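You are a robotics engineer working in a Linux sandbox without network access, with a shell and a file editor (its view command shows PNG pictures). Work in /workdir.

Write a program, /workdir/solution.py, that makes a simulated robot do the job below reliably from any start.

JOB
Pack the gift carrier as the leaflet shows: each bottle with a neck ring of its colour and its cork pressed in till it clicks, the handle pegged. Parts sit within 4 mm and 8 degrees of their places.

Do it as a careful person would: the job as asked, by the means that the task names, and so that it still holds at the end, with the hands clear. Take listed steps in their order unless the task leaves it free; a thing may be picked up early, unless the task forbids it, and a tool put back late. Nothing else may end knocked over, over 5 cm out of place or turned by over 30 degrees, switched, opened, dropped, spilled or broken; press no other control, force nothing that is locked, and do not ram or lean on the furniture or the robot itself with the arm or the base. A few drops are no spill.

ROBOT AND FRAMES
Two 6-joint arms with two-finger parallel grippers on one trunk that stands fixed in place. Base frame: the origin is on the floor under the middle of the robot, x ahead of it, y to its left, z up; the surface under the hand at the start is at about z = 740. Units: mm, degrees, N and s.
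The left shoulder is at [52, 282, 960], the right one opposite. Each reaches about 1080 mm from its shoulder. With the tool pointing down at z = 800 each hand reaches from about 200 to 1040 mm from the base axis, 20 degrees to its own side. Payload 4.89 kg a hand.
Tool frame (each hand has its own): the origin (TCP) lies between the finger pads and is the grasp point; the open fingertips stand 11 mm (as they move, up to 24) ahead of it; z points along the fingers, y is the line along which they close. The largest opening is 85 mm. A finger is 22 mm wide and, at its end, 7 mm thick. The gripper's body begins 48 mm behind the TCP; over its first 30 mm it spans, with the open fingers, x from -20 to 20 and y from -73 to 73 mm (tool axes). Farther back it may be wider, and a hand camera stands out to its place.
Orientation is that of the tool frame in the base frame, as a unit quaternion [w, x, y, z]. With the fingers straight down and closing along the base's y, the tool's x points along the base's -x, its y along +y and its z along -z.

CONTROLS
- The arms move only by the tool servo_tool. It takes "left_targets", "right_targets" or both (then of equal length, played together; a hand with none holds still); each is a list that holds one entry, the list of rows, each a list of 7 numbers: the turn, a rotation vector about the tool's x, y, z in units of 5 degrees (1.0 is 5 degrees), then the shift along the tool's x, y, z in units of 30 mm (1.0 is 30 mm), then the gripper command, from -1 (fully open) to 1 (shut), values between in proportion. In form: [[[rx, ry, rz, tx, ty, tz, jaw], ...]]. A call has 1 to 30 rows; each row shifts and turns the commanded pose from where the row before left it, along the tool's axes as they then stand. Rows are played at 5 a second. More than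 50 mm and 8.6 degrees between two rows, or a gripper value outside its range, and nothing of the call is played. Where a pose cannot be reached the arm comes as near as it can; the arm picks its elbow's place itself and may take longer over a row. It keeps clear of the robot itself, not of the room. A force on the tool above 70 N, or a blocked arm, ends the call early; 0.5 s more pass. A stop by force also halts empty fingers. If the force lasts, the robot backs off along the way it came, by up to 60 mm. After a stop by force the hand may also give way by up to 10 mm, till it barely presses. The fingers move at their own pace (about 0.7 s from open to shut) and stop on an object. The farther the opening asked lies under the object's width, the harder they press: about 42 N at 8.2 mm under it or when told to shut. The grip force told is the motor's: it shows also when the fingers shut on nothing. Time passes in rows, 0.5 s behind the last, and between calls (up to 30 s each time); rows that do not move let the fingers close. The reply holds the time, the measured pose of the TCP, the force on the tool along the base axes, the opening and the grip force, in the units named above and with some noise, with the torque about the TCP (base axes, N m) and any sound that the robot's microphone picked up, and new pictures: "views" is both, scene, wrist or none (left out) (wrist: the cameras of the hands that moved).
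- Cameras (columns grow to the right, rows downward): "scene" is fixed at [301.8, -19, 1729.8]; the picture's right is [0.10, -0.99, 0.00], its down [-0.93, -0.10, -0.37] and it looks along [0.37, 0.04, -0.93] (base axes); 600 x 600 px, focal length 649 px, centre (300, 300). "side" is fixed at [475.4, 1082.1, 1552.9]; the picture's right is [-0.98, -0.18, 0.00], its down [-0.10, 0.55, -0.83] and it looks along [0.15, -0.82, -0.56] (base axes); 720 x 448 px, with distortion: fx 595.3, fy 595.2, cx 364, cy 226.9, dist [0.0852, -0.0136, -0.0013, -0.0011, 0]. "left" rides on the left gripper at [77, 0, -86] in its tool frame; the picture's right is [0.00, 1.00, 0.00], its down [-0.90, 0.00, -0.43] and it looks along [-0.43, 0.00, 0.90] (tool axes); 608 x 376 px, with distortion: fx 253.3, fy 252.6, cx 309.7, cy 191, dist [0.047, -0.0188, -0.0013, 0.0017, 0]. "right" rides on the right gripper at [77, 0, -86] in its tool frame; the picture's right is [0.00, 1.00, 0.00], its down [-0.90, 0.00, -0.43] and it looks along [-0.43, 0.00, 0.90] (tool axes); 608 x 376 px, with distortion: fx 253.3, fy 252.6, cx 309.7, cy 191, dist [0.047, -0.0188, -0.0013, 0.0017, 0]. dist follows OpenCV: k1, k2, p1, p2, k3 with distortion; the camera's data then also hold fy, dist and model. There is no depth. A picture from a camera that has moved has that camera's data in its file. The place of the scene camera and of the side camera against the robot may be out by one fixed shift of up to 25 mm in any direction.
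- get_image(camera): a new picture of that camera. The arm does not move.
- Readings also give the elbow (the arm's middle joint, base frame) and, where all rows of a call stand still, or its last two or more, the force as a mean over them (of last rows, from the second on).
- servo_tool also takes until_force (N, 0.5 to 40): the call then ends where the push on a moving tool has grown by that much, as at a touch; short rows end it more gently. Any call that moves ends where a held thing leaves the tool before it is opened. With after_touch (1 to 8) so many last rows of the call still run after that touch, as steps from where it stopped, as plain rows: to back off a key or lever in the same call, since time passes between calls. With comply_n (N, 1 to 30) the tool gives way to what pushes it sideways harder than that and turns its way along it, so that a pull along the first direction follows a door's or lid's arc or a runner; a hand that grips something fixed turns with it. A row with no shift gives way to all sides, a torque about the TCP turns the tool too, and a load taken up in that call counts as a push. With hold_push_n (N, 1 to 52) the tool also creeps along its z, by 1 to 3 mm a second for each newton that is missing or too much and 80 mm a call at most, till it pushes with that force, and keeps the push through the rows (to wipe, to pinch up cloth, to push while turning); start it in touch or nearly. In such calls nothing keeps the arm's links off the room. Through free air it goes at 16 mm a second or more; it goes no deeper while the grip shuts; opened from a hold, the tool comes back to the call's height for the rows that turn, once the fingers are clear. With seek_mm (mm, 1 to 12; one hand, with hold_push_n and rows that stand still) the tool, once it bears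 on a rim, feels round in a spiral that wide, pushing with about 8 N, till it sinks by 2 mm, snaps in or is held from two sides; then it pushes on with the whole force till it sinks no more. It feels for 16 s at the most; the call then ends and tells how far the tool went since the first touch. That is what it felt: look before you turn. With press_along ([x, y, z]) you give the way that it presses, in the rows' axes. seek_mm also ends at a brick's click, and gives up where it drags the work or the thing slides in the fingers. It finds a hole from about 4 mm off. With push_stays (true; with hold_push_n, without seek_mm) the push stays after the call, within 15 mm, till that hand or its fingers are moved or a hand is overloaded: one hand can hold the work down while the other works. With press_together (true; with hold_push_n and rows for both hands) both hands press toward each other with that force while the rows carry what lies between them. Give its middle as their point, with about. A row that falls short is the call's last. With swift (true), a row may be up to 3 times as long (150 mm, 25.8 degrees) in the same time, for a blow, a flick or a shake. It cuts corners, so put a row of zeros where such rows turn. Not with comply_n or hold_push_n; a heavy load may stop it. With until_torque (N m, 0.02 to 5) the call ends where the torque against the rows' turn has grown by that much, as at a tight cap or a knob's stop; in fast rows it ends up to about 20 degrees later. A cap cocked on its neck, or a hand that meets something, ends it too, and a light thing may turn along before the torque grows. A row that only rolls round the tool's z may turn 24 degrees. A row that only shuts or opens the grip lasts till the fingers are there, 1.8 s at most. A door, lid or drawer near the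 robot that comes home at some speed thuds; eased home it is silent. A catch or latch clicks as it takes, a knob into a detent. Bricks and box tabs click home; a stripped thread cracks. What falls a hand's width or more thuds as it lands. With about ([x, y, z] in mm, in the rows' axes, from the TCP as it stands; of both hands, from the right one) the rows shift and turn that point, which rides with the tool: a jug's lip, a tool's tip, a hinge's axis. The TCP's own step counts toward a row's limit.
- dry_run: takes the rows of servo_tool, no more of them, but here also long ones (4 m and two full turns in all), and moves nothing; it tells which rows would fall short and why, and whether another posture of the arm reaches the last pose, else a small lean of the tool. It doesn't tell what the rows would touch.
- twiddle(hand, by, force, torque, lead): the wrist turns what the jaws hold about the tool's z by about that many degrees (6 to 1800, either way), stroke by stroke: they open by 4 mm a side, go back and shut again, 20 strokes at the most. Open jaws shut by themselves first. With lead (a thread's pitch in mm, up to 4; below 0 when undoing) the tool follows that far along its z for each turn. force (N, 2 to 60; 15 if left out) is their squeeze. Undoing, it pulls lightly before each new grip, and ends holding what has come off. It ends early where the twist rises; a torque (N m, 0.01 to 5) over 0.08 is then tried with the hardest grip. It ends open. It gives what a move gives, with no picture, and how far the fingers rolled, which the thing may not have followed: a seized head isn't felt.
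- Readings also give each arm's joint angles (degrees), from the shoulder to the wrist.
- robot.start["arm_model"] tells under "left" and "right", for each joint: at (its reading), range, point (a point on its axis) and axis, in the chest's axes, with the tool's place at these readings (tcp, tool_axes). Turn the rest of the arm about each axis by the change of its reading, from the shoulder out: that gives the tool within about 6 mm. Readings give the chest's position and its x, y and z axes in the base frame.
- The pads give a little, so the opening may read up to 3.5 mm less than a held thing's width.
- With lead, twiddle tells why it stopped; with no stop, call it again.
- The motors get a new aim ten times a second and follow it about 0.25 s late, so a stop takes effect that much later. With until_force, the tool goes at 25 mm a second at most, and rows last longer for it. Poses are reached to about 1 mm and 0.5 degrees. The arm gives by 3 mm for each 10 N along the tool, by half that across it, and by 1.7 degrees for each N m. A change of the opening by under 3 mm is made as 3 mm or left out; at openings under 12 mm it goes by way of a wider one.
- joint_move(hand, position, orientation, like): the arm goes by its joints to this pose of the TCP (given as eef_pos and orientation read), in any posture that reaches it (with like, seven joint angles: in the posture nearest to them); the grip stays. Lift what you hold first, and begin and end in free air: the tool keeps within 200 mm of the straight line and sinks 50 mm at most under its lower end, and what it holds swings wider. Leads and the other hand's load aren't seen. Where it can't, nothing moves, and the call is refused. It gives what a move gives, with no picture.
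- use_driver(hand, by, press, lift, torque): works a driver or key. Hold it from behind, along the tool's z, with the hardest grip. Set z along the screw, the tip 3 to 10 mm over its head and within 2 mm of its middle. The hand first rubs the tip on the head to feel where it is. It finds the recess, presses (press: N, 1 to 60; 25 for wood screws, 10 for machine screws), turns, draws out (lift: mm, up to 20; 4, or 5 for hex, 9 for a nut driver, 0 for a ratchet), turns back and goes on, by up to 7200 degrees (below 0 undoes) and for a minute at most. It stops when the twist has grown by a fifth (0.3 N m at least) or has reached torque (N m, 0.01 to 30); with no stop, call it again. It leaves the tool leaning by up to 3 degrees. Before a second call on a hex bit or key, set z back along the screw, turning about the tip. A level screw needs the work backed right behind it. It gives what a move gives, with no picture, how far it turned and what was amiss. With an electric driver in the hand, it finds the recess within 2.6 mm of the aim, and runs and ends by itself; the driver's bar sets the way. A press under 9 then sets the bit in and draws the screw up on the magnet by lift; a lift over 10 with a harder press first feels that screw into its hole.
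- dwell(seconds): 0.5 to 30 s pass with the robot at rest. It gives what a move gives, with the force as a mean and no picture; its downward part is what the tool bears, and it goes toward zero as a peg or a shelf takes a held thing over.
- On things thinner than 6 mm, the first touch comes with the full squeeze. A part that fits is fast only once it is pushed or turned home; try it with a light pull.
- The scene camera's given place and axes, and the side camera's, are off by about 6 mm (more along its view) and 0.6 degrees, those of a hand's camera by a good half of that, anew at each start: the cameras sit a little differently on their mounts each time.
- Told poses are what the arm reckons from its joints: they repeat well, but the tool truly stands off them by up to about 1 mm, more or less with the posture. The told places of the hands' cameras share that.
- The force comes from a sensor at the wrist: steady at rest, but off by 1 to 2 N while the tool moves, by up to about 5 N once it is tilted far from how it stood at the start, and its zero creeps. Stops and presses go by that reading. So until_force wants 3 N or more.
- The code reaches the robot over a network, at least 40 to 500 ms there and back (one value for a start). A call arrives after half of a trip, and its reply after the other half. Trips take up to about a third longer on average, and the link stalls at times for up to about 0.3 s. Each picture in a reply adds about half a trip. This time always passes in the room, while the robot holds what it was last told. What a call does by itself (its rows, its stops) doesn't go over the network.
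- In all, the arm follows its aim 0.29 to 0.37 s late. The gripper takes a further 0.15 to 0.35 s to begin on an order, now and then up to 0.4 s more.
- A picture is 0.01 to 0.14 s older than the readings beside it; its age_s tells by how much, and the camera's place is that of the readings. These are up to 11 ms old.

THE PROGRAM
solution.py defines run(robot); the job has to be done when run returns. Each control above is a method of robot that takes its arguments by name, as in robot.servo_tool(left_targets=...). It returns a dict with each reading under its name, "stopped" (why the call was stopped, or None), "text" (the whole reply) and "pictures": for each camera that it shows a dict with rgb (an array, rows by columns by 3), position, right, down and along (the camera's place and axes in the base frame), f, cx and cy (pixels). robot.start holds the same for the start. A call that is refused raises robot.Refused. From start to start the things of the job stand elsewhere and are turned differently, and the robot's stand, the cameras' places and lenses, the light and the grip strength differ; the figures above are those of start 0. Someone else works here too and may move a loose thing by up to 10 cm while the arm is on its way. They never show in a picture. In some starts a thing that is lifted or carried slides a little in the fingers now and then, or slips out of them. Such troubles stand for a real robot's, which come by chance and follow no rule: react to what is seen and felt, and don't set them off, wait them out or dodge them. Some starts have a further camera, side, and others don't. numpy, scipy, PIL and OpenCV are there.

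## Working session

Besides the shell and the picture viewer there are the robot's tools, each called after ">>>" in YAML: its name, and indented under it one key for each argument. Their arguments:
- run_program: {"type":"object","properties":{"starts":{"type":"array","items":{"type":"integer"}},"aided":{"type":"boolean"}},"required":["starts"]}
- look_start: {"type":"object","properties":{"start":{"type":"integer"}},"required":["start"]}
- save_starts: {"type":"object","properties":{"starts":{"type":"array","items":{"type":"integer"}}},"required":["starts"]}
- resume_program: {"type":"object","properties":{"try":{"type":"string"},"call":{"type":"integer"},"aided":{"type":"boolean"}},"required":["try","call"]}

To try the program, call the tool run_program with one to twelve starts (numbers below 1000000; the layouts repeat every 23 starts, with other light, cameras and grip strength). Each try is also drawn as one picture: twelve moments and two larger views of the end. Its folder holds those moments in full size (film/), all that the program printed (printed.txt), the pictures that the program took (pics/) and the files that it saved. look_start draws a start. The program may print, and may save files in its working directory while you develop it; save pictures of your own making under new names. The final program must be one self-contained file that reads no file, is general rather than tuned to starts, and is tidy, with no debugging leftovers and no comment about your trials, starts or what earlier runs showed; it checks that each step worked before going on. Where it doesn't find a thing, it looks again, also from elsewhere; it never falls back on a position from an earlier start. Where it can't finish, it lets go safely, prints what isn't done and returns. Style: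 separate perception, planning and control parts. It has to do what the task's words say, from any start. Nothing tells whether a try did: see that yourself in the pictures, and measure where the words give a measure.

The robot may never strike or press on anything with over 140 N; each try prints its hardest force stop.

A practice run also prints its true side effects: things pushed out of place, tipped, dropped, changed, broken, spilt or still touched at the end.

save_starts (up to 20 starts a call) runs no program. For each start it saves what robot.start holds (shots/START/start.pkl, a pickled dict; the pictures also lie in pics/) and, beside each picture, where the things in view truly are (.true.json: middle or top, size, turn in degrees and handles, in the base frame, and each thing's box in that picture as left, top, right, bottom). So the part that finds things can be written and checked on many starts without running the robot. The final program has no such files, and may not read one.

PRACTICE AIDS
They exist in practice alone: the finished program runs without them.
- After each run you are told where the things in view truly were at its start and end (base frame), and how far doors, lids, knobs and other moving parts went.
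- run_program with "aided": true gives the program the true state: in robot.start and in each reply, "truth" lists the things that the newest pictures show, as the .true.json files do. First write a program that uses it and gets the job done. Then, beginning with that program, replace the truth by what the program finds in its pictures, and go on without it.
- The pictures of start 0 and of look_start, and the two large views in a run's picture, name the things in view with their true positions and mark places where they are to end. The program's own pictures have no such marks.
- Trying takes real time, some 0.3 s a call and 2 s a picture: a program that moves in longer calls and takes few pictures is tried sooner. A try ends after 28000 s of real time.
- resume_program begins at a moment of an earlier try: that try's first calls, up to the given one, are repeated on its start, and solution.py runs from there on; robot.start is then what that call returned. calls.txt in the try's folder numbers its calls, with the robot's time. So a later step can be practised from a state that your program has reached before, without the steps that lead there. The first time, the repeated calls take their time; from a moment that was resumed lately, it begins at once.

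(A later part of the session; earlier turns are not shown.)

```bash
cd /workdir && cat src/c_*.py
```

```text
# ======================================================================================
# Perception
# ======================================================================================

CAMERA_MOUNT = shift(77, 0, -86) @ turn("y", -25.5) @ turn("z", 90)

# Least warmth (log red over blue, against the table's) and range of hue (0 yellow to 1 red).
COLOURS = {"yellow": (0.5, -0.3, 0.34), "brass": (0.5, 0.05, 0.48), "light wood": (0.5, 0.27, 0.56),
           "dark wood": (0.36, 0.42, 0.76), "wood": (0.4, 0.27, 0.76), "red": (0.28, 0.72, 1.8),
           "paper": (0.17, -0.2, 1.0)}

# How far a pose may be off before it is fitted: shifts along and turns about x, y and z.
ON_TABLE = (8, 8, 0.3, 0.05, 0.05, 8)
ON_TABLE_WIDE = (22, 22, 0.3, 0.05, 0.05, 16)
HELD = (0.6, 0.3, 0.3, 0.15, 0.3, 0.15)
SLID = (7, 0.3, 8, 0.15, 8, 0.15)
PLAY = {BOTTLE: (2, 2, 0.15, 0.2, 0.2, 0.1), RING: (2.5, 2.5, 0.5, 0.3, 0.3, 0.1), BAR: (8, 0.4, 0.3, 0.1, 0.1, 0.2)}
LEAST_PLAY = (0.8, 0.8, 0.3, 0.3, 0.1, 0.3)


class Camera:
    """A hand camera: its lens, and its true place on the tool as far as it is known."""

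    def __init__(self, picture):
        self.mount = CAMERA_MOUNT
        self.focal = np.array([picture["f"], picture.get("fy", picture["f"])], float)
        self.centre = np.array([picture["cx"], picture["cy"]], float) - 0.5
        self.size = picture["rgb"].shape[1::-1]
        matrix = np.array([[self.focal[0], 0, self.centre[0]], [0, self.focal[1], self.centre[1]], [0, 0, 1]])
        distortion = np.array(picture.get("dist", np.zeros(5)), float)
        self.maps = cv2.initUndistortRectifyMap(matrix, distortion, None, matrix, self.size, cv2.CV_32FC1)
        self.outside = np.any([(m < 1) | (m > size - 2) for m, size in zip(self.maps, self.size)], axis=0)

    def pixels(self, points):
        return points[..., :2] / np.maximum(points[..., 2:], 1.0) * self.focal + self.centre

    def silhouette(self, bodies, frame):
        """The pixels that these bodies cover when they have this pose in the camera's frame."""
        mask = np.zeros(self.size[::-1], np.uint8)
        for body in bodies:
            corners = apply(frame, body.corners)
            front, back = corners[corners[:, 2] > 15], corners[corners[:, 2] <= 15]
            if len(front):
                way = back[None] - front[:, None]
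                cuts = front[:, None] + way * (15 - front[:, None, 2:]) / way[..., 2:]
                outline = np.round(4 * self.pixels(np.vstack([front, cuts.reshape(-1, 3)]))).astype(np.int32)
                cv2.fillConvexPoly(mask, cv2.convexHull(outline), 1, shift=2)
        return mask > 0


def grown(mask, pixels):
    disc = cv2.getStructuringElement(cv2.MORPH_ELLIPSE, (2 * pixels + 1, 2 * pixels + 1))
    return cv2.dilate(mask.astype(np.uint8), disc) > 0


class View:
    """One picture of a hand camera, freed of distortion, with the tool's pose and opening."""

    def __init__(self, camera, rgb, tool, width):
        self.camera, self.tool, self.gripper = camera, tool, gripper_shape(round(min(width, 86.0), 1))
        straight = cv2.remap(rgb.astype(np.float32), *camera.maps, cv2.INTER_CUBIC, borderMode=cv2.BORDER_REPLICATE)
        self.image = cv2.GaussianBlur(straight, (0, 0), 0.7).clip(0)
        self.evidences = {}

    @property
    def pose(self):
        return self.tool @ self.camera.mount

    def project(self, points):
        return self.camera.pixels(apply(inverse(self.pose), points))

    def silhouette(self, things):
        masks = [self.camera.silhouette(thing.kind.shape.bodies, inverse(self.pose) @ thing.pose) for thing in things]
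        return np.any(masks, axis=0) if masks else np.zeros_like(self.camera.outside)

    @cached_property
    def blind(self):
        fingers = self.camera.silhouette(self.gripper.bodies, inverse(self.camera.mount))
        return grown(fingers, 4) | self.camera.outside

    def free(self, things):
        """The pixels that neither the fingers nor these things take up."""
        return ~(self.blind | grown(self.silhouette(things), 2))

    @cached_property
    def tones(self):
        """Warmth, hue and brightness of each pixel, measured against the table, which is the coolest large thing."""
        logs = np.log(self.image + 8)
        warmth = logs[..., 0] - logs[..., 2]
        table = ~self.blind & (warmth < np.percentile(warmth[~self.blind], 10) + 0.2)
        logs = logs - np.median(logs[table], axis=0)
        warmth = logs[..., 0] - logs[..., 2]
        return warmth, (logs[..., 0] - logs[..., 1]) / np.maximum(warmth, 0.1), logs[..., 1]

    def evidence(self, colour):
        """Per pixel: 1 where it has this colour, -1 where it is bare table, a little below 0 elsewhere."""
        if colour not in self.evidences:
            warmth, hue, brightness = self.tones
            least, low, high = COLOURS[colour]
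            match = np.clip((warmth - least) / 0.16 + 0.5, 0, 1) * (hue > low) * (hue < high)
            if colour == "paper":
                match = match * (brightness > -0.5) * (warmth < 0.75)
            bare = np.clip((0.28 - warmth) / 0.12, 0, 1)
            self.evidences[colour] = (match - (1 - match) * (0.3 + 0.7 * bare)).astype(np.float32)
        return self.evidences[colour]

    def in_line(self, thing, others):
        """Those of the others that lie near the line of sight to the thing, before or behind it."""
        eye = self.pose[:3, 3]
        sight = unit(thing.middle - eye)
        return [other for other in others if other is not thing and np.linalg.norm(np.cross(other.middle - eye, sight))
                < other.kind.shape.radius + thing.kind.shape.radius + 8]

    def edges(self, thing, others):
        """The edge points of the thing that nothing hides, with their directions and their share of all."""
        frame, eye = thing.pose, self.pose[:3, 3]
        points, directions = thing.kind.shape.edges(apply(inverse(frame), eye))
        points, directions = apply(frame, points), directions @ frame[:3, :3].T
        pixels = self.project(points)
        seen = np.all((pixels > 6) & (pixels < np.array(self.camera.size) - 7), axis=1)
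        blockers = [(other.kind.shape, other.pose, -0.35) for other in self.in_line(thing, others)]
        for shape, place, margin in [(self.gripper, self.tool, 1.0)] + blockers:
            local = inverse(place)
            seen[seen] = ~shape.hides(apply(local, points[seen]), apply(local, eye), margin)
        return points[seen], directions[seen], seen.sum() / max(len(seen), 1)

    @cached_property
    def gradients(self):
        return [cv2.Sobel(self.image, -1, *order) / 8 for order in ((1, 0), (0, 1))]

    def contrast(self, pixels, along):
        """From 0 to 1: how clear an edge that runs along these directions the picture has at these pixels."""
        right, down = (cv2.remap(gradient, pixels.astype(np.float32), None, cv2.INTER_LINEAR)
                       for gradient in self.gradients)
        across, lengthwise = (np.linalg.norm(right * x[:, None] + down * y[:, None], axis=-1)
                              for x, y in ((-along[:, 1], along[:, 0]), along.T))
        strength = (across - lengthwise).clip(0)
        return strength / (strength + 8)

    def match(self, points, directions, reach):
        """For edge points in the camera's frame: the nearest edge in the picture, its normal and its weight."""
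        start = self.camera.pixels(points)
        along = self.camera.pixels(points + 0.5 * directions) - start
        long_enough, along = np.linalg.norm(along, axis=1) > 0.04, unit(along)
        normals = along[:, ::-1] * (-1, 1)
        steps = np.arange(-reach - 1, reach + 1.01, 0.25)
        profile = 0
        for beside in (-1, 0, 1):
            spots = ((start + beside * along)[:, None] + steps[:, None] * normals[:, None]).astype(np.float32)
            profile = profile + cv2.remap(self.image, spots, None, cv2.INTER_CUBIC, borderMode=cv2.BORDER_REPLICATE) / 3
        slope = np.linalg.norm(profile[:, 4:] - profile[:, :-4], axis=2)
        before, here, after, steps = slope[:, :-4], slope[:, 2:-2], slope[:, 4:], steps[4:-4]
        peaks = here * ((here >= slope[:, 1:-3]) & (here > slope[:, 3:-1]) & (here > 4))
        best = np.arange(len(points)), np.argmax(np.sqrt(peaks) * np.exp(-0.5 * (steps / reach) ** 2), axis=1)
        bend = np.minimum(before[best] - 2 * here[best] + after[best], -1e-6)
        offsets = steps[best[1]] + np.clip(0.25 * (before[best] - after[best]) / bend, -0.3, 0.3)
        return start + offsets[:, None] * normals, normals, np.minimum(peaks[best] / 16, 1) * long_enough


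# ---- Fitting models to the edges in pictures ----

@dataclass
class Sighting:
    """Edge points seen in a view. place(values) is their frame in the camera's; it depends on these unknowns."""
    view: View
    points: np.ndarray
    directions: np.ndarray
    place: object
    unknowns: list

    def match(self, values, reach):
        frame = self.place(values)
        self.targets, self.normals, self.weights = self.view.match(
            apply(frame, self.points), self.directions @ frame[:3, :3].T, reach)

    def pixels(self, values):
        return self.view.camera.pixels(apply(self.place(values), self.points))

    def errors(self, values):
        return ((self.pixels(values) - self.targets) * self.normals).sum(axis=1)

    def contrast(self, changes):
        """The contrast summed over the edge points, for each of these changes of their frame."""
        frame, camera, every = self.place(np.zeros(6)), self.view.camera, len(self.points) // 120 + 1
        points, frames = self.points[::every], (frame @ changes).astype(np.float32)
        steps = camera.pixels(apply(frame, points + self.directions[::every])) - camera.pixels(apply(frame, points))
        pixels = camera.pixels(points.astype(np.float32) @ frames[:, :3, :3].swapaxes(1, 2) + frames[:, None, :3, 3])
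        lengths = every * np.linalg.norm(steps, axis=1)
        return self.view.contrast(pixels, unit(steps).astype(np.float32)) @ lengths, lengths.sum()


def support(sightings, values):
    """How well the edge points lie on edges of the pictures, from 0 to 1."""
    shares = [np.zeros(3)]
    for sighting in sightings:
        sighting.match(values, 2.0)
        shares.append(sighting.weights * np.exp(-(sighting.errors(values) / 0.8) ** 2))
    return float(np.concatenate(shares).mean())


def adjust(sightings, sigmas, reaches, start=None):
    """Robust least squares over the unknowns; the edges are sought anew within each of the reaches (pixels)."""
    sigmas = np.asarray(sigmas, float)
    values = np.zeros(len(sigmas)) if start is None else np.array(start, float)
    for reach in reaches:
        slopes = []
        for sighting in sightings:
            sighting.match(values, reach)
            errors = sighting.errors(values)
            trials = values + 0.01 * np.eye(len(values))[sighting.unknowns]
            slopes.append(np.stack([(sighting.errors(trial) - errors) / 0.01 for trial in trials], axis=1))
        for _ in range(3):
            normal, gradient = np.diag(sigmas ** -2), values / sigmas ** 2
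            for sighting, slope in zip(sightings, slopes):
                errors = sighting.errors(values)
                weights = sighting.weights / (1 + (3 * errors / reach) ** 2) ** 2
                normal[np.ix_(sighting.unknowns, sighting.unknowns)] += slope.T @ (slope * weights[:, None])
                gradient[sighting.unknowns] += slope.T @ (weights * errors)
            values = values - np.linalg.solve(normal, gradient)
    return values


def scan(sightings, sigmas):
    """Tries a grid of shifts and turns within the sigmas. Returns the one that lays the points best on edges."""
    rates = np.max([[np.linalg.norm(sighting.pixels(trial) - sighting.pixels(0 * trial), axis=1).mean()
                     for trial in np.eye(6)] for sighting in sightings], axis=0) + 1e-3
    step = 0.7
    while np.prod(2 * (sigmas * rates // step) + 1) > 5000:
        step *= 1.1
    trials = np.array(list(itertools.product(*[np.arange(-count, count + 1) for count in sigmas * rates // step])))
    trials *= step / rates
    changes = np.tile(np.eye(4), (len(trials), 1, 1))
    changes[:, :3, :3], changes[:, :3, 3] = Rotation.from_rotvec(trials[:, 3:], degrees=True).as_matrix(), trials[:, :3]
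    contrasts, lengths = zip(*[sighting.contrast(changes) for sighting in sightings])
    return trials[np.argmax(sum(contrasts) / sum(lengths) - 0.02 * ((trials / sigmas) ** 2).sum(axis=1))]


def fit(group, views, others, sigmas, axes=None):
    """Moves the first thing of a group, which holds the others, onto its edges. Returns the support."""
    thing = group[0]
    pivot = pose(thing.middle) if axes is None else axes
    sightings = []
    for view, member in itertools.product(views, group):
        points, directions, _ = view.edges(member, others + group)
        if len(points) >= 4:
            sightings.append(Sighting(view, apply(inverse(pivot), points), directions @ pivot[:3, :3],
                                      lambda values, seen=inverse(view.pose) @ pivot: seen @ nudge(values), list(range(6))))
    if not sightings:
        return 0.0
    values = adjust(sightings, sigmas, (2, 1.5, 1.5), scan(sightings, np.array(sigmas)))
    thing.put(pivot @ nudge(values) @ inverse(pivot) @ thing.pose, thing.holder)
    return support(sightings, values)


def finger_sighting(view, first):
    """The edges of the pads, for the six unknowns of the camera's mount from this one on."""
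    shape, mount = view.gripper, view.camera.mount
    return Sighting(view, shape.points, shape.directions,
                    lambda values: inverse(mount @ nudge(values[first:first + 6])), list(range(first, first + 6)))


def seat_camera(views):
    """Finds roughly where a camera sits on its tool, from the fingers in its pictures."""
    sightings = [finger_sighting(view, 0) for view in views]
    starts = itertools.product(range(-8, 9, 2), range(-8, 9, 2), range(-12, 13, 4), [0], [0], [0])
    results = [adjust(sightings, (6, 6, 9, 0.01, 0.01, 0.01), (4, 2), start) for start in starts]
    camera = views[0].camera
    camera.mount = camera.mount @ nudge(max(results, key=lambda values: support(sightings, values)))


def calibrate(views, marks, things):
    """Refines the cameras' mounts and the poses of the marks, which are things on the table, all together."""
    cameras = list(dict.fromkeys(view.camera for view in views))
    sigmas = [1.5, 1.5, 1.5, 0.5, 0.5, 0.5] * len(cameras) + list(ON_TABLE) * len(marks)
    sightings = []
    for view in views:
        own, jitter = 6 * cameras.index(view.camera), len(sigmas)
        sigmas += [0.4, 0.4, 0.4, 0.04, 0.04, 0.04]
        sightings.append(finger_sighting(view, own))
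        for index, mark in enumerate(marks, len(cameras)):
            points, directions, _ = view.edges(mark, things)
            blocks = [slice(first, first + 6) for first in (own, jitter, 6 * index)]

            def place(values, eye=view.pose, middle=pose(mark.middle), blocks=blocks):
                return inverse(eye @ nudge(values[blocks[0]] + values[blocks[1]])) @ middle @ nudge(values[blocks[2]])

            if len(points) >= 20:
                unknowns = [i for block in blocks for i in range(block.start, block.stop)]
                sightings.append(Sighting(view, points - mark.middle, directions, place, unknowns))
    values = adjust(sightings, sigmas, (4, 3, 2, 1.5, 1.5)).reshape(-1, 6)
    for camera, change in zip(cameras, values):
        camera.mount = camera.mount @ nudge(change)
    for mark, change in zip(marks, values[len(cameras):]):
        mark.put(pose(mark.middle) @ nudge(change) @ pose(-mark.middle) @ mark.pose)


# ---- Finding things by colour and outline ----

def coloured_bodies(kind):
    """The bodies that show the kind's colour: the shank of a cork does not."""
    return kind.shape.bodies[1:] if kind is CORK else kind.shape.bodies


def cross_sections(group, cell):
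    """Level cuts through a group that stands at the origin, as (height, picture with rows along y)."""
    placed = [(body, member.pose) for member in group for body in coloured_bodies(member.kind)]
    corners = np.vstack([apply(frame, body.corners) for body, frame in placed])
    half = int(np.hypot(corners[:, 0], corners[:, 1]).max() / cell) + 6
    xs, ys = np.meshgrid(*[cell * np.arange(-half, half + 1)] * 2)
    low, high = corners[:, 2].min(), corners[:, 2].max()
    for share in (0.1, 0.9) if high - low < 15 else (0.05, 0.25, 0.55, 0.85):
        points = np.stack([xs, ys, np.full(xs.shape, low + share * (high - low))], axis=-1)
        distance = np.min([body.distance(apply(inverse(frame), points)) for body, frame in placed], axis=0)
        yield points[0, 0, 2], np.clip(0.5 - distance / cell, 0, 1).astype(np.float32)


def level_grid(cell):
    """Points at table height over all the area that the hands can work in, in rows along y."""
    return np.stack(np.broadcast_arrays(*np.meshgrid(np.arange(150, 1250, cell), np.arange(-750, 750, cell)), TABLE), axis=-1)


def fused(views, pictures, masks, points):
    """What the pictures, one for each view, show at these points on average; only where the masks allow."""
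    total = sum(cv2.remap(np.dstack([picture * mask, mask]).astype(np.float32),
                          view.project(points).astype(np.float32), None, cv2.INTER_LINEAR)
                for view, picture, mask in zip(views, pictures, masks))
    return total[..., 0] / (total[..., 1] + 0.3)


def table_top(views):
    """The room over the table, as a body: the hull of the largest bare patch."""
    points = level_grid(5.0)
    bare = fused(views, [view.tones[0] < 0.15 for view in views], [~view.blind for view in views], points) > 0.4
    labels = ndimage.label(ndimage.binary_opening(bare, iterations=2))[0]
    patch = points[labels == 1 + np.argmax(np.bincount(labels[bare], minlength=2)[1:])]
    outline = patch[ConvexHull(patch[:, :2]).vertices]
    return Convex(np.vstack([outline - 500 * UP, outline + 500 * UP]))


def likely_poses(group, views, known, table, count):
    """The poses on the table at which the group's cross sections match the colours seen best."""
    thing, rest = group[0], group[0].pose
    radius = thing.kind.shape.radius
    cell = 2.0 if thing.kind.is_small else 2.5 if radius < 150 else 6.0
    points, layers = level_grid(cell), []
    pictures, masks = [view.evidence(thing.colour) for view in views], [view.free(known) for view in views]
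    for height, section in cross_sections(group, cell):
        band = cv2.dilate(section, cv2.getStructuringElement(cv2.MORPH_ELLIPSE, (9, 9))) - section
        layers.append((fused(views, pictures, masks, points + height * UP),
                       section / section.sum() - 0.5 * band / band.sum()))
    best, best_yaw = np.full(points.shape[:2], -np.inf), np.zeros(points.shape[:2])
    for yaw in thing.kind.yaws(rest, np.clip(300 / radius, 4, 20)):
        score = 0
        for seen, kernel in layers:
            spin = cv2.getRotationMatrix2D(((len(kernel) - 1) / 2,) * 2, -yaw, 1)
            score = score + cv2.filter2D(seen, -1, cv2.warpAffine(kernel, spin, kernel.shape),
                                         borderType=cv2.BORDER_CONSTANT) / len(layers)
        best_yaw[score > best] = yaw
        best = np.maximum(best, score)
    peaks = (best == ndimage.maximum_filter(best, int(radius / cell) | 1)) & (best > 0.1)
    peaks[peaks] = table.distance(points[peaks]) < -15 - radius / 4
    order = np.argsort(-best[peaks])[:count]
    return [pose(point) @ turn("z", yaw) @ rest for point, yaw in zip(points[peaks][order], best_yaw[peaks][order])]


def agreement(group, views, others):
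    """How well the group's outline fits its colour in the pictures (0 to 1), and in how many it shows."""
    total, seen = 0.0, 0.0
    for view in views:
        inside = np.any([view.camera.silhouette(coloured_bodies(member.kind), inverse(view.pose) @ member.pose)
                         for member in group], axis=0)
        if inside.any():
            free = view.free([other for other in view.in_line(group[0], others) if other not in group])
            band = grown(inside, 5) & ~grown(view.silhouette(group), 1) & free
            evidence = view.evidence(group[0].colour)
            share = (inside & free).sum() / inside.sum()
            if share > 0.2 and band.any():
                total += share * ((evidence[inside & free].mean() + 1) / 2 - evidence[band].clip(0).mean())
                seen += share
    return total / max(seen, 1e-6), seen


@dataclass
class Finding:
    """A fitted pose: the support that its edges have, how well its colour agrees, and in how many views it shows."""
    pose: np.ndarray
    edges: float
    colour: float
    seen: float

    @property
    def merit(self):
        return self.colour + 0.6 * self.edges if self.seen else 1.7 * self.edges


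# ---- The scene ----

INVENTORY = [(LEAFLET, 1), (CARRIER, 1), (BOARD, 1), (RACK, 1), (BOTTLE, 2), (BAR, 1), (RING, 2), (CORK, 4), (PEG, 2)]
LEAST_AGREEMENT, LEAST_SUPPORT, SURE_MERIT = 0.42, 0.42, 1.0


class Scene:
    """All the things of the job, and the means to find them and to keep their poses true."""

    def __init__(self):
        self.inventory = [Thing(kind, colour) for kind, count in INVENTORY for colour in kind.colours
                          for _ in range(count)]
        self.carrier, self.rack, self.table = self.of(CARRIER)[0], self.of(RACK)[0], None
        self.inventory += [Thing(kind, "dark wood", seat, self.rack)
                           for kind, seat in zip((LOWER_DIVIDER, UPPER_DIVIDER), RACK_SEATS)]

    @property
    def things(self):
        return [thing for thing in self.inventory if thing.is_found]

    @property
    def missing(self):
        return [thing for thing in self.inventory if thing.seat is None]

    def of(self, kind):
        return [thing for thing in self.inventory if thing.kind is kind]

    def without(self, *left_out):
        return [thing for thing in self.things if thing not in left_out]

    def group(self, thing):
        """The thing with the dividers that stand in it."""
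        return [thing] + [other for other in self.inventory if other.holder is thing is self.rack]

    def forget(self, thing):
        thing.last_pose, thing.seat, thing.holder = thing.pose, None, None

    def try_pose(self, thing, frame, views, sigmas):
        """Fits a thing on the table from this pose on. Returns the outcome."""
        thing.put(frame)
        if thing.kind.is_round and abs(frame[2, 2]) > 0.9:
            sigmas = sigmas[:5] + (0.05,)
        edges = fit(self.group(thing), views, self.things, sigmas)
        return Finding(thing.pose, edges, *agreement(self.group(thing), views, self.things))

    def best_pose(self, thing, frame, views):
        """The best fit on the table near this pose; in doubt it seeks wider, and tries how else the thing can lie."""
        findings = [self.try_pose(thing, frame, views, ON_TABLE)]
        if findings[0].merit < SURE_MERIT:
            findings.append(self.try_pose(thing, frame, views, ON_TABLE_WIDE))
        best = max(findings, key=lambda finding: finding.merit)
        if thing.kind is BOARD:
            findings.append(self.try_pose(thing, best.pose @ turn("z", 180), views, ON_TABLE))
        elif thing.kind in (CORK, PEG) and best.colour > 0.25 and (best.edges < 0.6 or best.pose[2, 2] < 0.9):
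            spot = shift(*apply(best.pose, thing.kind.shape.middle)[:2], TABLE) @ turn("z", heading(frame[:3, 1]) - 90)
            near = sorted(views, key=lambda view: np.linalg.norm(view.pose[:3, 3] - spot[:3, 3]))[:4]
            others = [self.try_pose(thing, spot @ turn("z", yaw) @ rest, near, ON_TABLE[:5] + (16,))
                      for rest in thing.kind.rests for yaw in thing.kind.yaws(rest, 30)]
            findings += [self.try_pose(thing, other.pose, views, ON_TABLE)
                         for other in sorted(others, key=lambda finding: -finding.merit)[:3]]
        return max(findings, key=lambda finding: finding.merit + 0.07 * (abs(finding.pose[2, 2] - frame[2, 2]) < 0.1))

    def search(self, views, wanted=None):
        """Looks in the views for the things that are missing, the large ones first."""
        for _, alike in itertools.groupby(wanted or self.missing, lambda thing: (thing.kind, thing.colour)):
            alike, known, frames = list(alike), self.things, []
            first = alike[0]
            for rest in first.kind.rests:
                if abs(rest[2, 2]) > 0.9 or not first.kind.is_small:
                    first.put(rest)
                    frames += [frame for frame in likely_poses(self.group(first), views, known, self.table, len(alike) + 1)
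                               if not first.kind.is_small or all(separation(frame, other)[0] > 30 for other in frames)]
            findings = [self.best_pose(first, frame, views) for frame in frames]
            first.seat = None
            for finding in sorted(findings, key=lambda finding: -finding.merit):
                if alike:
                    alike[0].put(finding.pose)
                    colour, seen = agreement(self.group(alike[0]), views, self.things)
                    if colour > LEAST_AGREEMENT and seen > 0.7:
                        alike.pop(0).turn_as_before()
                    else:
                        alike[0].seat = None

    def first_survey(self, views):
        """Calibrates the cameras on the fingers, the carrier and the board, and finds everything else."""
        for camera in dict.fromkeys(view.camera for view in views):
            seat_camera([view for view in views if view.camera is camera][:2])
        self.table = table_top(views)
        self.search(views, self.missing[:3])
        marks = [thing for thing in self.things if thing.kind is not LEAFLET]
        for _ in range(2):
            calibrate(views, marks, self.things)
        self.search(views)

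    def tell_dividers_apart(self, views):
        """Decides which of the dividers in the rack has its slot upward. Returns how clear the case is."""
        dividers, merits = self.group(self.rack)[1:], []
        for seats in (RACK_SEATS, RACK_SEATS[::-1]):
            for divider, seat in zip(dividers, seats):
                divider.seat = seat
            edges = sum(fit([divider], views, self.things, (1.5, 1.5, 0.15, 0.3, 0.3, 0.5)) for divider in dividers)
            merits.append((edges, [divider.seat for divider in dividers]))
        for divider, seat in zip(dividers, max(merits, key=lambda merit: merit[0])[1]):
            divider.seat = seat
        return abs(merits[0][0] - merits[1][0])

    def shows(self, thing, view):
        """Whether enough of the thing lies open to the view to tell where it is."""
        points, _, share = view.edges(thing, self.things)
        return share > 0.3 or thing is self.carrier and len(points) > 80

    def locate(self, thing, view):
        """Fits a thing that stands on the table anew. Returns whether it is still there."""
        thing.last_pose = thing.pose
        if not self.shows(thing, view):
            return True
        finding = self.best_pose(thing, thing.pose, [view])
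        least = LEAST_AGREEMENT if separation(finding.pose, thing.last_pose)[0] > 3 else LEAST_AGREEMENT / 2
        is_there = finding.edges > LEAST_SUPPORT or finding.colour > least and thing is not self.carrier
        thing.put(finding.pose if is_there else thing.last_pose)
        return is_there

    def refit(self, thing, view):
        """Fits a thing anew, after what it sits in. Returns whether that which stands on the table is still there."""
        if thing.holder is None:
            return self.locate(thing, view)
        if not self.refit(thing.holder, view):
            return False
        if self.shows(thing, view):
            fit([thing], [view], self.things, PLAY.get(thing.kind, LEAST_PLAY), thing.pose @ pose(thing.kind.shape.middle))
        return True

    def review(self, view):
        """Forgets the place of each thing on the table that this view shows to be gone."""
        for thing in self.things:
            if thing.holder is None and thing.kind is not LEAFLET:
                colour, seen = agreement(self.group(thing), [view], self.things)
                near = np.linalg.norm(thing.middle - view.pose[:3, 3]) < 420
                if near and seen > 0.8 and colour < 0.2 and not self.locate(thing, view):
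                    self.forget(thing)

    def fit_in_hand(self, thing, view):
        """Finds how a thing sits between the fingers. Returns whether it has slid.

        A change of size alone is no proof of that, since a dim rim makes a thing look smaller.
        """
        if not self.shows(thing, view):
            return False
        pads = view.tool @ shift(z=finger_tip(thing.width) - 6)
        steady = fit([thing], [view], self.things, HELD, pads)
        seat, before = thing.seat, apply(thing.pose, thing.kind.shape.corners)
        gain = fit([thing], [view], self.things, SLID, pads) - steady
        across = np.cross(apply(thing.pose, thing.kind.shape.corners) - before, unit(before - view.pose[:3, 3]))
        if gain > 0.15 and np.linalg.norm(across, axis=1).max() > 1.8:
            return True
        thing.seat = seat
        return False
```

```bash
cd /workdir && cat src/d_*.py
```

```text
# ======================================================================================
# Planning
# ======================================================================================

MARGINS = (1.0, 2.5, 5.0, 10.0, 16.0)
CROWDING = (np.inf, 1.0, 0.4, 0.15)
STEEPEST_TILT = 61.0
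APPROACH_GAP, RELEASE_GAP = 16.0, 9.0
LOOK_HEIGHT, TRAVEL_HEIGHT = 40.0, 195.0
CEILING, REGRIP_COST = 1130.0, 5.0


class Arm:
    """What one arm can reach with its elbow up, and where its wrist and forearm then are."""
    UPPER, FORE, SIDEWAYS, WRIST, TOOL = 425.0, 392.0, 134.0, 100.0, 242.0
    REACH, MOST_LEAN = UPPER + FORE - 5.0, 20.0

    def __init__(self, side):
        self.side = side
        self.shoulder = np.array([60.0, 420.0 * side, 960.0])
        self.parking = shift(440, 540 * side, 1090) @ DOWN

    def wrist_chain(self, tools):
        """For tool poses: the flange, the two joints behind it, and the axis that the elbow bends about."""
        fingers = tools[..., :3, 2]
        flange = tools[..., :3, 3] - self.TOOL * fingers
        away = flange - self.shoulder
        span = np.maximum(np.hypot(away[..., 0], away[..., 1]), self.SIDEWAYS + 1)
        bearing = np.arctan2(away[..., 1], away[..., 0]) + self.side * np.arcsin(self.SIDEWAYS / span)
        across = np.stack([-np.sin(bearing), np.cos(bearing), np.zeros_like(bearing)], axis=-1)
        inner = flange - self.WRIST * unit(np.cross(fingers, across))
        return flange, inner, inner + self.side * self.SIDEWAYS * across, across

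    def solve(self, tools):
        """For tool poses: how far the arm is from its limits, the last joint's angle, and points along the links."""
        flange, inner, wrist, across = self.wrist_chain(tools)
        link, length = flange - inner, np.linalg.norm(wrist - self.shoulder, axis=-1)
        spin = np.degrees(np.arctan2((link * tools[..., :3, 1]).sum(-1), -(link * tools[..., :3, 0]).sum(-1)))
        slack = np.min([self.REACH + 1 - length, length - 220, 3 * (171 - np.abs(spin))], axis=0)
        along = np.minimum((self.UPPER ** 2 - self.FORE ** 2 + length ** 2) / (2 * length), self.UPPER)[..., None]
        outward = unit(wrist - self.shoulder)
        elbow = self.shoulder + along * outward + np.sqrt(self.UPPER ** 2 - along ** 2) * np.cross(outward, across)
        links = [flange, inner, (inner + wrist) / 2] + [wrist + share * (elbow - wrist) for share in (0, 0.2, 0.4, 0.6)]
        return slack, -spin, np.stack(links, axis=-2)

    def leaned(self, tools, degrees):
        """The poses with the tool leaned by so much about its TCP, toward the shoulder."""
        if not np.any(degrees):
            return tools
        vectors = unit(np.cross(tools[..., :3, 3] - self.shoulder, UP)) * degrees[..., None]
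        turns = Rotation.from_rotvec(vectors.reshape(-1, 3), degrees=True).as_matrix().reshape(vectors.shape + (3,))
        result = tools.copy()
        result[..., :3, :3] = turns @ tools[..., :3, :3]
        return result

    def lean(self, tools):
        """How far the tool has to lean to get to each of these poses."""
        degrees = np.zeros(tools.shape[:-2])
        for _ in range(4):
            lack = np.linalg.norm(self.wrist_chain(self.leaned(tools, degrees))[2] - self.shoulder, axis=-1) - self.REACH
            if lack.max() <= 0:
                break
            degrees = (degrees + lack / 3.6).clip(0, self.MOST_LEAN)
        return degrees

    def within_reach(self, tools):
        return self.leaned(tools, self.lean(tools))


ARMS = {"left": Arm(1), "right": Arm(-1)}


def surface_points(bodies, spacing):
    """Points all over the bodies' surfaces, their corners among them."""
    clouds = []
    for body in bodies:
        low, high = body.corners.min(axis=0), body.corners.max(axis=0)
        axes = [np.linspace(a, b, int((b - a) / spacing) + 2) for a, b in zip(low, high)]
        points = np.stack(np.meshgrid(*axes), axis=-1).reshape(-1, 3)
        depth = body.distance(points)
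        clouds += [body.corners, points[(depth < 0.01) & (depth > -0.7 * spacing)]]
    return np.vstack(clouds).astype(np.float32)


@lru_cache(maxsize=None)
def hand_points(*widths):
    """Points over the whole hand, in the tool frame, at each of these openings."""
    clouds = [surface_points(HAND_FITTINGS, 11.0)]
    for width in widths:
        bodies = gripper_shape(width).bodies
        clouds += [surface_points(bodies[:2], 4.0), surface_points(bodies[2:], 7.5)]
    return np.vstack(clouds)


class Terrain:
    """Height maps of the table with its things, each grown by one of the margins.

    What stands clear of such a map can go straight up from there, or come straight down to there.
    """
    ORIGIN, SIZE = np.array([100.0, -850.0]), np.array([1300, 1700])

    def __init__(self, things):
        self.maps = [np.full(self.SIZE, TABLE + (1.2 if margin < MARGINS[-1] else margin), np.float32)
                     for margin in MARGINS]
        for thing in things:
            for body in thing.kind.shape.solids:
                self.add(body, thing.pose)
        coarse = cv2.dilate(self.maps[0], np.ones((5, 5)))[2::5, 2::5]
        self.for_links = np.max([cv2.dilate(coarse, cv2.getStructuringElement(cv2.MORPH_ELLIPSE, (size, size))) + drop
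                                 for size, drop in ((29, 25), (23, 52), (15, 68))], axis=0)

    def add(self, body, frame):
        normals = body.normals @ frame[:3, :3].T
        corners = apply(frame, body.corners)
        slopes = np.where(np.abs(normals[:, 2]) < 1e-4, -1e-4, normals[:, 2])
        for heights, margin in zip(self.maps, MARGINS):
            low = np.clip(corners[:, :2].min(axis=0) - margin - self.ORIGIN, 0, self.SIZE).astype(int)
            high = np.clip(corners[:, :2].max(axis=0) + margin + 2 - self.ORIGIN, 0, self.SIZE).astype(int)
            spots = np.stack(np.mgrid[low[0]:high[0], low[1]:high[1]], axis=-1) + self.ORIGIN
            levels = (margin - body.offsets + normals @ frame[:3, 3] - spots @ normals[:, :2].T) / slopes
            top = np.minimum(levels[..., slopes > 0].min(axis=-1), corners[:, 2].max() + margin)
            patch = heights[low[0]:high[0], low[1]:high[1]]
            np.maximum(patch, np.where(top >= levels[..., slopes < 0].max(axis=-1), top, 0), out=patch)

    def cells(self, points, size=1):
        rows, columns = (((points[..., axis] - self.ORIGIN[axis] + 0.5) / size).astype(np.int32)
                         .clip(0, self.SIZE[axis] // size - 1) for axis in (0, 1))
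        return rows * (self.SIZE[1] // size) + columns

    def depths(self, frames, points, levels):
        """For each of these margins and each frame: how deep each of the points, which ride with it, lies."""
        frames = frames.astype(np.float32)
        placed = points @ frames[..., :3, :3].swapaxes(-1, -2) + frames[..., None, :3, 3]
        cells = self.cells(placed)
        return [self.maps[level].take(cells) - placed[..., 2] for level in levels]

    def crowding(self, frames, points):
        """A cost for each frame that grows as its points come near things; infinite where they touch."""
        counts = [(depth > 0).sum(axis=-1) for depth in self.depths(frames, points, range(len(CROWDING)))]
        cost = sum(weight * np.minimum(np.sqrt(count), 8) / 4 for weight, count in zip(CROWDING[1:], counts[1:]))
        return np.where(counts[0] > 0, np.inf, cost)

    def rise(self, frames, points, floor=0.0):
        """How far each frame has to go up till its points are well clear of everything, and this high over the table."""
        lowest = frames[..., 2, 3] + (frames[..., 2, :3].astype(np.float32) @ points.T).min(axis=-1)
        return np.maximum(self.depths(frames, points, [-1])[0].max(axis=-1), TABLE + floor - lowest).clip(0)

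    def slack(self, arm, tools):
        """The arm's room to its limits at these poses; below zero also where a link would touch something."""
        slack, _, links = arm.solve(tools)
        clear = (links[..., 2] > self.for_links.take(self.cells(links, 5))).all(axis=-1)
        apart = np.linalg.norm((links - arm.parking[:3, 3] * (1, -1, 1))[..., :2], axis=-1).min(axis=-1) > 230
        return np.where(clear & apart, slack, -1.0)


def raised(frames, heights):
    frames = np.array(frames)
    frames[..., 2, 3] += heights
    return frames


def is_above(a, b):
    """Whether the way from a to b is straight down."""
    return np.linalg.norm(a[:2] - b[:2]) < 0.3


# ---- Grips, and the legs on which a thing goes from place to place ----

@dataclass(eq=False)
class Grip:
    """A tool pose in a thing's frame, with the thing's width between the fingers."""
    pose: np.ndarray
    width: float
    cost: float = 0.0


@lru_cache(maxsize=None)
def grips(kind):
    """The grips that hold a thing of this kind well, the cheapest first."""
    return sorted((grip for hold in kind.holds for grip in grips_on(kind, hold)), key=lambda grip: grip.cost)


def grips_on(kind, hold):
    low, high = hold.contact.min(axis=0), hold.contact.max(axis=0)
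    middle, size = (low + high) / 2, high - low
    xs = middle[0] + (np.arange(-7.5, 7.6, 2.5) if kind.is_round else np.linspace(-1, 1, 35) * (size[0] / 2 + 1))
    zs = np.arange(max(low[1] - 5, high[1] - 19), high[1] + 1, 1.5 if size[1] < 15 else 3.0)
    wanted = min(size[1] + 1, 16) * (1 if kind.is_round else 2 * PAD_HALF_WIDTH)
    for tilt, x, z in itertools.product(range(-hold.steepest, hold.steepest + 1, 10), xs, zs):
        tips = shift(x, 0, z if abs(tilt) <= 90 else 2 * middle[1] - z) @ turn("y", tilt) @ DOWN
        tool = tips @ shift(z=-finger_tip(hold.width))
        on_pad = apply(inverse(tips), np.insert(hold.contact, 1, 0, axis=1))[:, ::2]
        held = on_pad[(np.abs(on_pad[:, 0]) < PAD_HALF_WIDTH - (2.5 if kind.is_round else 0)) & (on_pad[:, 1] < -0.5)]
        share = (len(held) / wanted) ** (1 if kind.is_round else 0.6)
        if share > 0.48 and (kind is not BOTTLE or clears(kind, tool @ shift(z=4), hold.width + 3)):
            cost = 3 * max(0.0, 1 - share) + 10 * max(0.0, 0.7 - share) + 1.5 * np.sin(np.radians(tilt)) ** 2
            cost += abs(held[:, 0].mean()) / 6 if kind.is_round else abs(x) / 100
            if kind is BAR and abs(x) > 20 and not in_sight(apply(inverse(tool), (-81 * np.sign(x), 0, 6))):
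                cost += 4
            yield Grip(tool, hold.width, cost)


def in_sight(point):
    """Whether the hand's camera sees this point of the tool's x-z plane, past the palm."""
    x, _, z = point - CAMERA_MOUNT[:3, 3]
    return -8 < np.degrees(np.arctan2(-x, z)) < 54


def clears(kind, tool, opening):
    """Whether a hand at this pose in a thing's frame stays off the thing."""
    points = apply(tool, hand_points(opening))
    return all(body.distance(points).min() > 0.8 for body in kind.shape.solids)


def between_pads(thing, tool, grip):
    """The thing's pose in the tool frame once the pads, which were to take this grip, have squared it."""
    found = inverse(tool) @ thing.pose
    seat = turn("y", rotation_vector(found @ grip)[1]) @ inverse(grip)
    return moved(seat, (apply(found, thing.kind.shape.middle) - apply(seat, thing.kind.shape.middle)) * (1, 0, 1))


class Station:
    """A place at which a thing is taken or left, with the tool poses that can do that there.

    way holds the thing's poses on its last stretch, the place itself last; it comes straight down to the first.
    The fingers open by gap there. With a drop, they let go that far above the place.
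    """

    def __init__(self, kind, way, terrain, gap, cost=0.0, holder=None, drop=0.0):
        self.kind, self.terrain, self.gap, self.holder, self.drop = kind, terrain, gap, holder, drop
        way = [*way[:-1], raised(way[-1], drop)]
        self.way, self.cost, self.known = np.array(way), cost + (1 + drop / 4 if drop else 0), {}
        self.most_lean = 1.0 if len(way) > 1 or holder else 7.0
        self.seats = self.way if holder is None else inverse(holder.pose) @ self.way
        self.headroom = max(LOOK_HEIGHT - self.way[0][2, 3] + self.pose[2, 3], 10.0,
                            float(terrain.rise(self.way[0], thing_points(kind))))
        self.sweep = np.array([between(a, b, share) for a, b in zip(way[:-1], way[1:]) if not is_above(a, b)
                               for share in np.arange(0, 1, 25 / separation(a, b)[0])] + [self.pose])

    @property
    def pose(self):
        return self.way[-1]

    @cached_property
    def for_taking(self):
        """The station at which a thing that was left here is taken again."""
        return Station(self.kind, [raised(self.pose, -self.drop)], self.terrain, APPROACH_GAP)

    def present_way(self):
        """The way as it lies now that more may be known of the holder."""
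        return self.seats if self.holder is None else self.holder.pose @ self.seats

    def stances(self, grip):
        """For each hand that can use this grip here: the cost, the grip as best turned on the thing, and the rise."""
        if grip not in self.known:
            self.known[grip], choices = {}, self.turns_of(grip)
            for name, arm in ARMS.items() if len(choices) else ():
                near = choices[arm.lean(self.sweep[:, None] @ choices).max(axis=0) <= self.most_lean]
                costs, rises = self.rate(arm, grip, near) if len(near) else ([np.inf], None)
                if min(costs) < np.inf:
                    self.known[grip][name] = min(costs), near[np.argmin(costs)], rises[np.argmin(costs)]
        return self.known[grip]

    def turns_of(self, grip):
        """Those of the like grips all round the thing that come from above and aren't plainly blocked."""
        choices = self.kind.symmetries @ grip.pose
        tools = self.pose @ choices
        is_fit = (-tools[:, 2, 2] > np.cos(np.radians(STEEPEST_TILT))) & (np.abs(tools[:, 2, 1]) < 0.2)
        if self.kind is BOTTLE:
            overhang = (tools @ shift(z=finger_tip(grip.width)))[:, :3, 3] - apply(self.pose, BOTTLE.shape.middle)
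            is_fit &= np.linalg.norm(overhang[:, :2], axis=1) < 25
        few_points = hand_points(grip.width, grip.width + self.gap)[::13]
        return choices[is_fit][self.terrain.depths(tools[is_fit], few_points, [0])[0].max(axis=-1) <= 0]

    def rate(self, arm, grip, choices):
        """The cost of each of these turns of a grip for one arm, and the height from which it comes down."""
        terrain, shut, opened = self.terrain, hand_points(grip.width), hand_points(grip.width, grip.width + self.gap)
        firsts, tools = self.way[0] @ choices, arm.within_reach(self.sweep[:, None] @ choices)
        costs = terrain.crowding(tools[-1], opened) + terrain.crowding(tools[:-1], shut).max(axis=0, initial=0)
        costs += 1.5 * (1 - tools[-1, :, 2, 2] ** 2) - 0.5 * tools[-1, :, 2, 0]
        lows = np.maximum(terrain.rise(firsts, opened), self.headroom)
        highs = np.maximum(lows, terrain.rise(self.way[0], thing_points(self.kind), TRAVEL_HEIGHT))
        leans = arm.lean(np.array([firsts, raised(firsts, lows)]))
        descent = np.array([arm.leaned(raised(firsts, share * lows), (1 - share, share) @ leans) for share in (0.4, 0.7, 1)])
        if leans.any():
            load = apply(inverse(grip.pose), thing_points(self.kind)) if len(self.way) > 1 else opened
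            costs += (terrain.crowding(descent, np.vstack([shut, load])).max(axis=0) + leans.sum(axis=0) / 4).clip(
                max=np.where(leans.any(axis=0), np.inf, 0))
        low = terrain.slack(arm, np.concatenate([tools, descent])).min(axis=0)
        high = np.minimum(low, terrain.slack(arm, raised(firsts, highs)))
        costs += 0.5 + 3 * (1 - np.clip((low + high) / 100, -0.3, 1)) ** 2
        return np.where(low > 0, costs, np.inf), np.where(high > 0, highs, lows)


@lru_cache(maxsize=None)
def thing_points(kind):
    return surface_points(kind.shape.solids, 6.0)


@dataclass
class Leg:
    """One hand carries the thing with one grip, given as it is turned on the thing at either end.

    lift and hover are the heights over the two ends from which the hand looks first.
    """
    cost: float
    hand: str
    width: float
    end: Station
    take: np.ndarray
    lift: float
    leave: np.ndarray
    hover: float


def best_leg(start, end, limit=np.inf):
    best = None
    for grip in grips(start.kind):
        if grip.cost >= limit:
            break
        if start.known.get(grip) == {}:
            continue
        for hand, (leave_cost, *leaving) in end.stances(grip).items():
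            if grip.cost + leave_cost < limit and hand in start.stances(grip):
                take_cost, *taking = start.stances(grip)[hand]
                if grip.cost + take_cost + leave_cost < limit:
                    limit = grip.cost + take_cost + leave_cost
                    best = Leg(limit, hand, grip.width, end, *taking, *leaving)
    return best


def plan_legs(start, goals, stops):
    """The cheapest chain of legs from the start to one of the goals, by way of the stops if need be."""
    best, limit = None, np.inf
    chains = {start: (0.0, [])}
    for _ in range(3):
        for (station, (cost, legs)), goal in itertools.product(chains.items(), goals):
            leg = best_leg(station, goal, limit - cost - goal.cost)
            if leg:
                best, limit = legs + [leg], cost + leg.cost + goal.cost
        longer = {}
        for station, (cost, legs) in chains.items():
            for stop in stops() if limit > cost + REGRIP_COST + 2 else ():
                known = longer.get(stop.for_taking, (np.inf,))[0]
                leg = best_leg(station, stop, min(limit, known) - cost - stop.cost - 2)
                if leg:
                    longer[stop.for_taking] = (cost + leg.cost + stop.cost, legs + [leg])
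        chains = longer
    return best


def stopping_places(thing, scene, terrain, drop=0.0):
    """Free places at which the thing can be set down to take it anew, with another grip or the other hand."""
    kind, stations = thing.kind, []

    def add(way, holder=None, cost=0.0, least_drop=0.0):
        stations.append(Station(kind, way, terrain, RELEASE_GAP, REGRIP_COST + cost, holder, max(drop, least_drop)))

    if kind in (LOWER_DIVIDER, UPPER_DIVIDER):
        for slot in (scene.rack.pose @ seat for seat in RACK_SEATS):
            if all(separation(slot, other.pose)[0] > 20 for other in scene.group(scene.rack) if other is not thing):
                add([raised(slot, 20), slot], scene.rack)
        return stations
    for board in [other for other in scene.things if other.kind is BOARD and kind in (CORK, PEG)]:
        for x, y in CORK_HOLES if kind is CORK else PEG_HOLES:
            seat = board.pose @ shift(x, y, BOARD_TOP - kind.holds[0].contact[0, 1] + 0.5)
            if terrain.depths(seat, thing_points(kind), [0])[0].max() < 20:
                add(ways_in(kind, seat)[0], board)
    for spot in free_spots(kind, scene, terrain):
        above, on = (shift(*spot, TABLE + height) for height in (16, 0))
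        for yaw in kind.yaws(kind.rests[0], 60):
            add([above @ turn("z", yaw), on @ turn("z", yaw)], cost=3.0 if kind in (CORK, PEG) else 0.0)
        for yaw in range(0, 360, 60) if kind in (CORK, PEG) else ():
            add([frame @ turn("z", yaw) @ kind.rests[kind.tilts.index(90)] for frame in (above, on)], least_drop=4.0)
    return stations


def free_spots(kind, scene, terrain):
    """Up to three roomy spots on the table that both hands reach well."""
    room = ndimage.distance_transform_edt(terrain.maps[0][::10, ::10] < TABLE + 3) * 10
    spots = np.stack(np.indices(room.shape), axis=-1) * 10.0 + terrain.ORIGIN
    farthest = np.max([np.linalg.norm(spots - arm.shoulder[:2], axis=-1) for arm in ARMS.values()], axis=0)
    merit = np.minimum(room - kind.shape.radius, 90) - 0.6 * np.abs(farthest - 680)
    edge = -scene.table.distance(np.insert(spots, 2, TABLE, axis=-1))
    merit[np.minimum(room, edge - 50) < kind.shape.radius * (0.4 if kind is BOTTLE else 1) + 22] = -np.inf
    for _ in range(3):
        spot = spots[np.unravel_index(np.argmax(merit), merit.shape)]
        if merit.max() > -np.inf:
            yield spot
        merit[np.linalg.norm(spots - spot, axis=-1) < 110] = -np.inf


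# ---- Routes through free air ----

def stretch(arm, a, b):
    """Closely spaced poses from a to b; the tool turns about the vertical the way that its last joint allows."""
    swing = wrap(heading(b[:3, 1]) - heading(a[:3, 1]))
    spins = arm.solve(np.array([a, b]))[1]
    bearings = [heading(frame[:3, 3] - arm.shoulder) for frame in (a, b)]
    swing += 360 * np.round((spins[1] - spins[0] + bearings[1] - bearings[0] - swing) / 360)
    rest = rotation_vector(inverse(a) @ turn("z", -swing) @ b)
    count = int(max(np.linalg.norm(b[:3, 3] - a[:3, 3]) / 8, abs(swing) / 3, np.linalg.norm(rest) / 2)) + 2
    shares = np.linspace(0, 1, count)[:, None]
    frames = np.tile(np.eye(4), (count, 1, 1))
    frames[:, :3, 3] = a[:3, 3] + shares * (b[:3, 3] - a[:3, 3])
    frames[:, :3, :3] = (Rotation.from_rotvec(shares * swing * UP, degrees=True).as_matrix() @ a[:3, :3]
                         @ Rotation.from_rotvec(shares * rest, degrees=True).as_matrix())
    return frames


def waypoints(arm, lows):
    """Ways between two poses to choose from: level ones, the lowest first, and then ones with a bend."""
    for level in np.arange(780, CEILING, 20):
        yield [raised(frame, max(0.0, level - frame[2, 3])) for frame in lows]
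    direct, chance = stretch(arm, *lows), np.random.default_rng(0)
    for _ in range(300):
        via = direct[int(chance.uniform(0.0, 1.0) * len(direct))].copy()
        via[:3, 3] += chance.uniform(0, 0.3) * (arm.shoulder - via[:3, 3]) + chance.uniform(-80, 80, 3)
        via[2, 3] = chance.uniform(min(frame[2, 3] for frame in lows), CEILING)
        first, last = (raised(frame, max(0.0, chance.uniform(-150, 150))) for frame in lows)
        yield [first, via, last]


def plan_route(arm, start, end, points, terrain):
    """Stretches that lead up from the start, over everything, and down to the end; None if there is no such way."""
    least = min(0.0, *arm.solve(arm.within_reach(np.array([start, end])))[0]) - 1
    for floor in (TRAVEL_HEIGHT, 135.0, 90.0, 50.0, 0.0):
        lows = [raised(frame, terrain.rise(frame, points, floor) + 0.1) for frame in (start, end)]
        for way in waypoints(arm, lows) if arm.solve(arm.within_reach(np.array(lows)))[0].min() >= least else ():
            route = [stretch(arm, a, b) for a, b in zip([start] + way, way + [end])]
            high, upright = arm.within_reach(np.concatenate(route[1:-1])), np.concatenate([route[0], route[-1]])
            if (terrain.slack(arm, high).min() >= least and np.abs(np.diff(arm.solve(high)[1])).max() < 40
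                    and terrain.rise(high, points, floor).max() <= 0
                    and terrain.crowding(arm.within_reach(upright)[arm.lean(upright) > 1], points).sum() < np.inf):
                return [frames for frames in route if max(separation(frames[0], frames[-1])) > 0.5]
    return None


# ---- What the leaflet shows ----

PACKING_ORDER = (LOWER_DIVIDER, UPPER_DIVIDER, BOTTLE, RING, CORK, BAR, PEG)
BOTTLE_CELLS = {"red": [(-CELL, CELL), (CELL, -CELL)], "yellow": [(CELL, CELL), (-CELL, -CELL)]}
ENTRY_HEIGHTS = {LOWER_DIVIDER: 43.0, UPPER_DIVIDER: 58.0, BOTTLE: 60.0, RING: 37.0, CORK: 20.0, PEG: 22.0}
SAFE_DROPS = {BOTTLE: (0, 5), RING: (0, 6, 14), CORK: (0, 6), PEG: (0, 4, 8)}
RING_SEAT, CORK_SEAT = shift(z=89.5), shift(z=106)
BAR_SEAT = shift(z=152.3)
PEG_SEATS = [shift(66 * side, 0, -3) for side in SIDES]


def ways_in(kind, seat):
    """The last stretches on which a thing can reach its seat, as lists of the poses at which to look and go on."""
    if kind is LOWER_DIVIDER:
        return [[raised(seat @ turn("z", twist), 90), raised(seat, ENTRY_HEIGHTS[kind]), seat]
                for twist in (18, -18, 35, -35)]
    if kind is BAR:
        return [[seat @ shift(side * distance) for distance in (145, 128, 98, 68, 39, 23)] for side in SIDES]
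    return [[raised(seat, ENTRY_HEIGHTS[kind]), seat]]


def is_packed(thing):
    return isinstance(thing.holder, Thing) and (thing.holder.kind is CARRIER or is_packed(thing.holder))


def open_seats(thing, scene):
    """The places that the leaflet shows for this part and that are still free, as (holder, seat on it)."""
    carrier, bottles = scene.carrier, scene.of(BOTTLE)
    seats = {LOWER_DIVIDER: [(carrier, shift(z=CARRIER_FLOOR))],
             UPPER_DIVIDER: [(carrier, shift(z=CARRIER_FLOOR) @ turn("z", 90))],
             BOTTLE: [(carrier, shift(x, y, CARRIER_FLOOR)) for x, y in BOTTLE_CELLS.get(thing.colour, ())],
             RING: [(bottle, RING_SEAT) for bottle in bottles if bottle.colour == thing.colour],
             CORK: [(bottle, CORK_SEAT) for bottle in bottles],
             BAR: [(carrier, BAR_SEAT)],
             PEG: [(scene.of(BAR)[0], seat) for seat in PEG_SEATS]}[thing.kind]
    taken = [other.pose for other in scene.of(thing.kind) if is_packed(other)]
    return [(holder, seat) for holder, seat in seats
            if all(separation(holder.pose @ seat, frame)[0] > 20 for frame in taken)]


def goals_for(thing, scene, terrain):
    return [Station(thing.kind, way, terrain, RELEASE_GAP, holder=holder, drop=drop)
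            for drop in SAFE_DROPS.get(thing.kind, [0]) for holder, seat in open_seats(thing, scene)
            for way in ways_in(thing.kind, holder.pose @ seat)]


def plan_packing(thing, scene):
    """The legs that bring a part from where it is to one of its places in the carrier; None if there are none."""
    terrain = Terrain(scene.without(thing))
    start = Station(thing.kind, [thing.pose], terrain, APPROACH_GAP)
    return plan_legs(start, goals_for(thing, scene, terrain), lru_cache(lambda: stopping_places(thing, scene, terrain)))


def plan_leaving(thing, scene, may_pack=True):
    """For a part in a hand, gripped as it is: the leg to its place in the carrier, or else to a stopping place."""
    terrain, hand, legs = Terrain(scene.without(thing)), thing.holder.name, []
    grip = Grip(inverse(thing.seat), thing.width)
    stations = [station for drop in (0, 5, 10) for station in stopping_places(thing, scene, terrain, drop)]
    for station in stations + (goals_for(thing, scene, terrain) if may_pack else []):
        if hand in station.stances(grip):
            cost, *leaving = station.stances(grip)[hand]
            legs.append(Leg(cost + 2 * station.cost, hand, grip.width, station, grip.pose, 0.0, *leaving))
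    return min(legs, key=lambda leg: leg.cost, default=None)


def plan_centring(bar, scene):
    """The leg that slides the bar, which rests in both slots, to their middle."""
    terrain = Terrain(scene.without(bar))
    seat = min(scene.carrier.pose @ BAR_SEAT @ BAR.symmetries, key=lambda frame: separation(frame, bar.pose)[1])
    start, end = (Station(BAR, [frame], terrain, APPROACH_GAP, holder=scene.carrier) for frame in (bar.pose, seat))
    return best_leg(start, end)


def plan_pressing(thing, scene):
    """The hand, and its pose in the thing's frame, that puts shut fingertips on the middle of the thing's top."""
    station = Station(thing.kind, [thing.pose], Terrain(scene.without(thing)), 0.0)
    top, options = thing.kind.shape.corners[:, 2].max(), []
    for tilt in range(-40, 41, 10):
        tool = shift(z=top) @ turn("y", tilt) @ DOWN @ shift(np.sign(tilt) * (PAD_HALF_WIDTH - 1), 0, -finger_tip(0))
        options += [(cost + abs(tilt) / 30, hand, choice)
                    for hand, (cost, choice, _) in station.stances(Grip(tool, 0.0)).items()]
    return min(options, key=lambda option: option[0])[1:] if options else None
```

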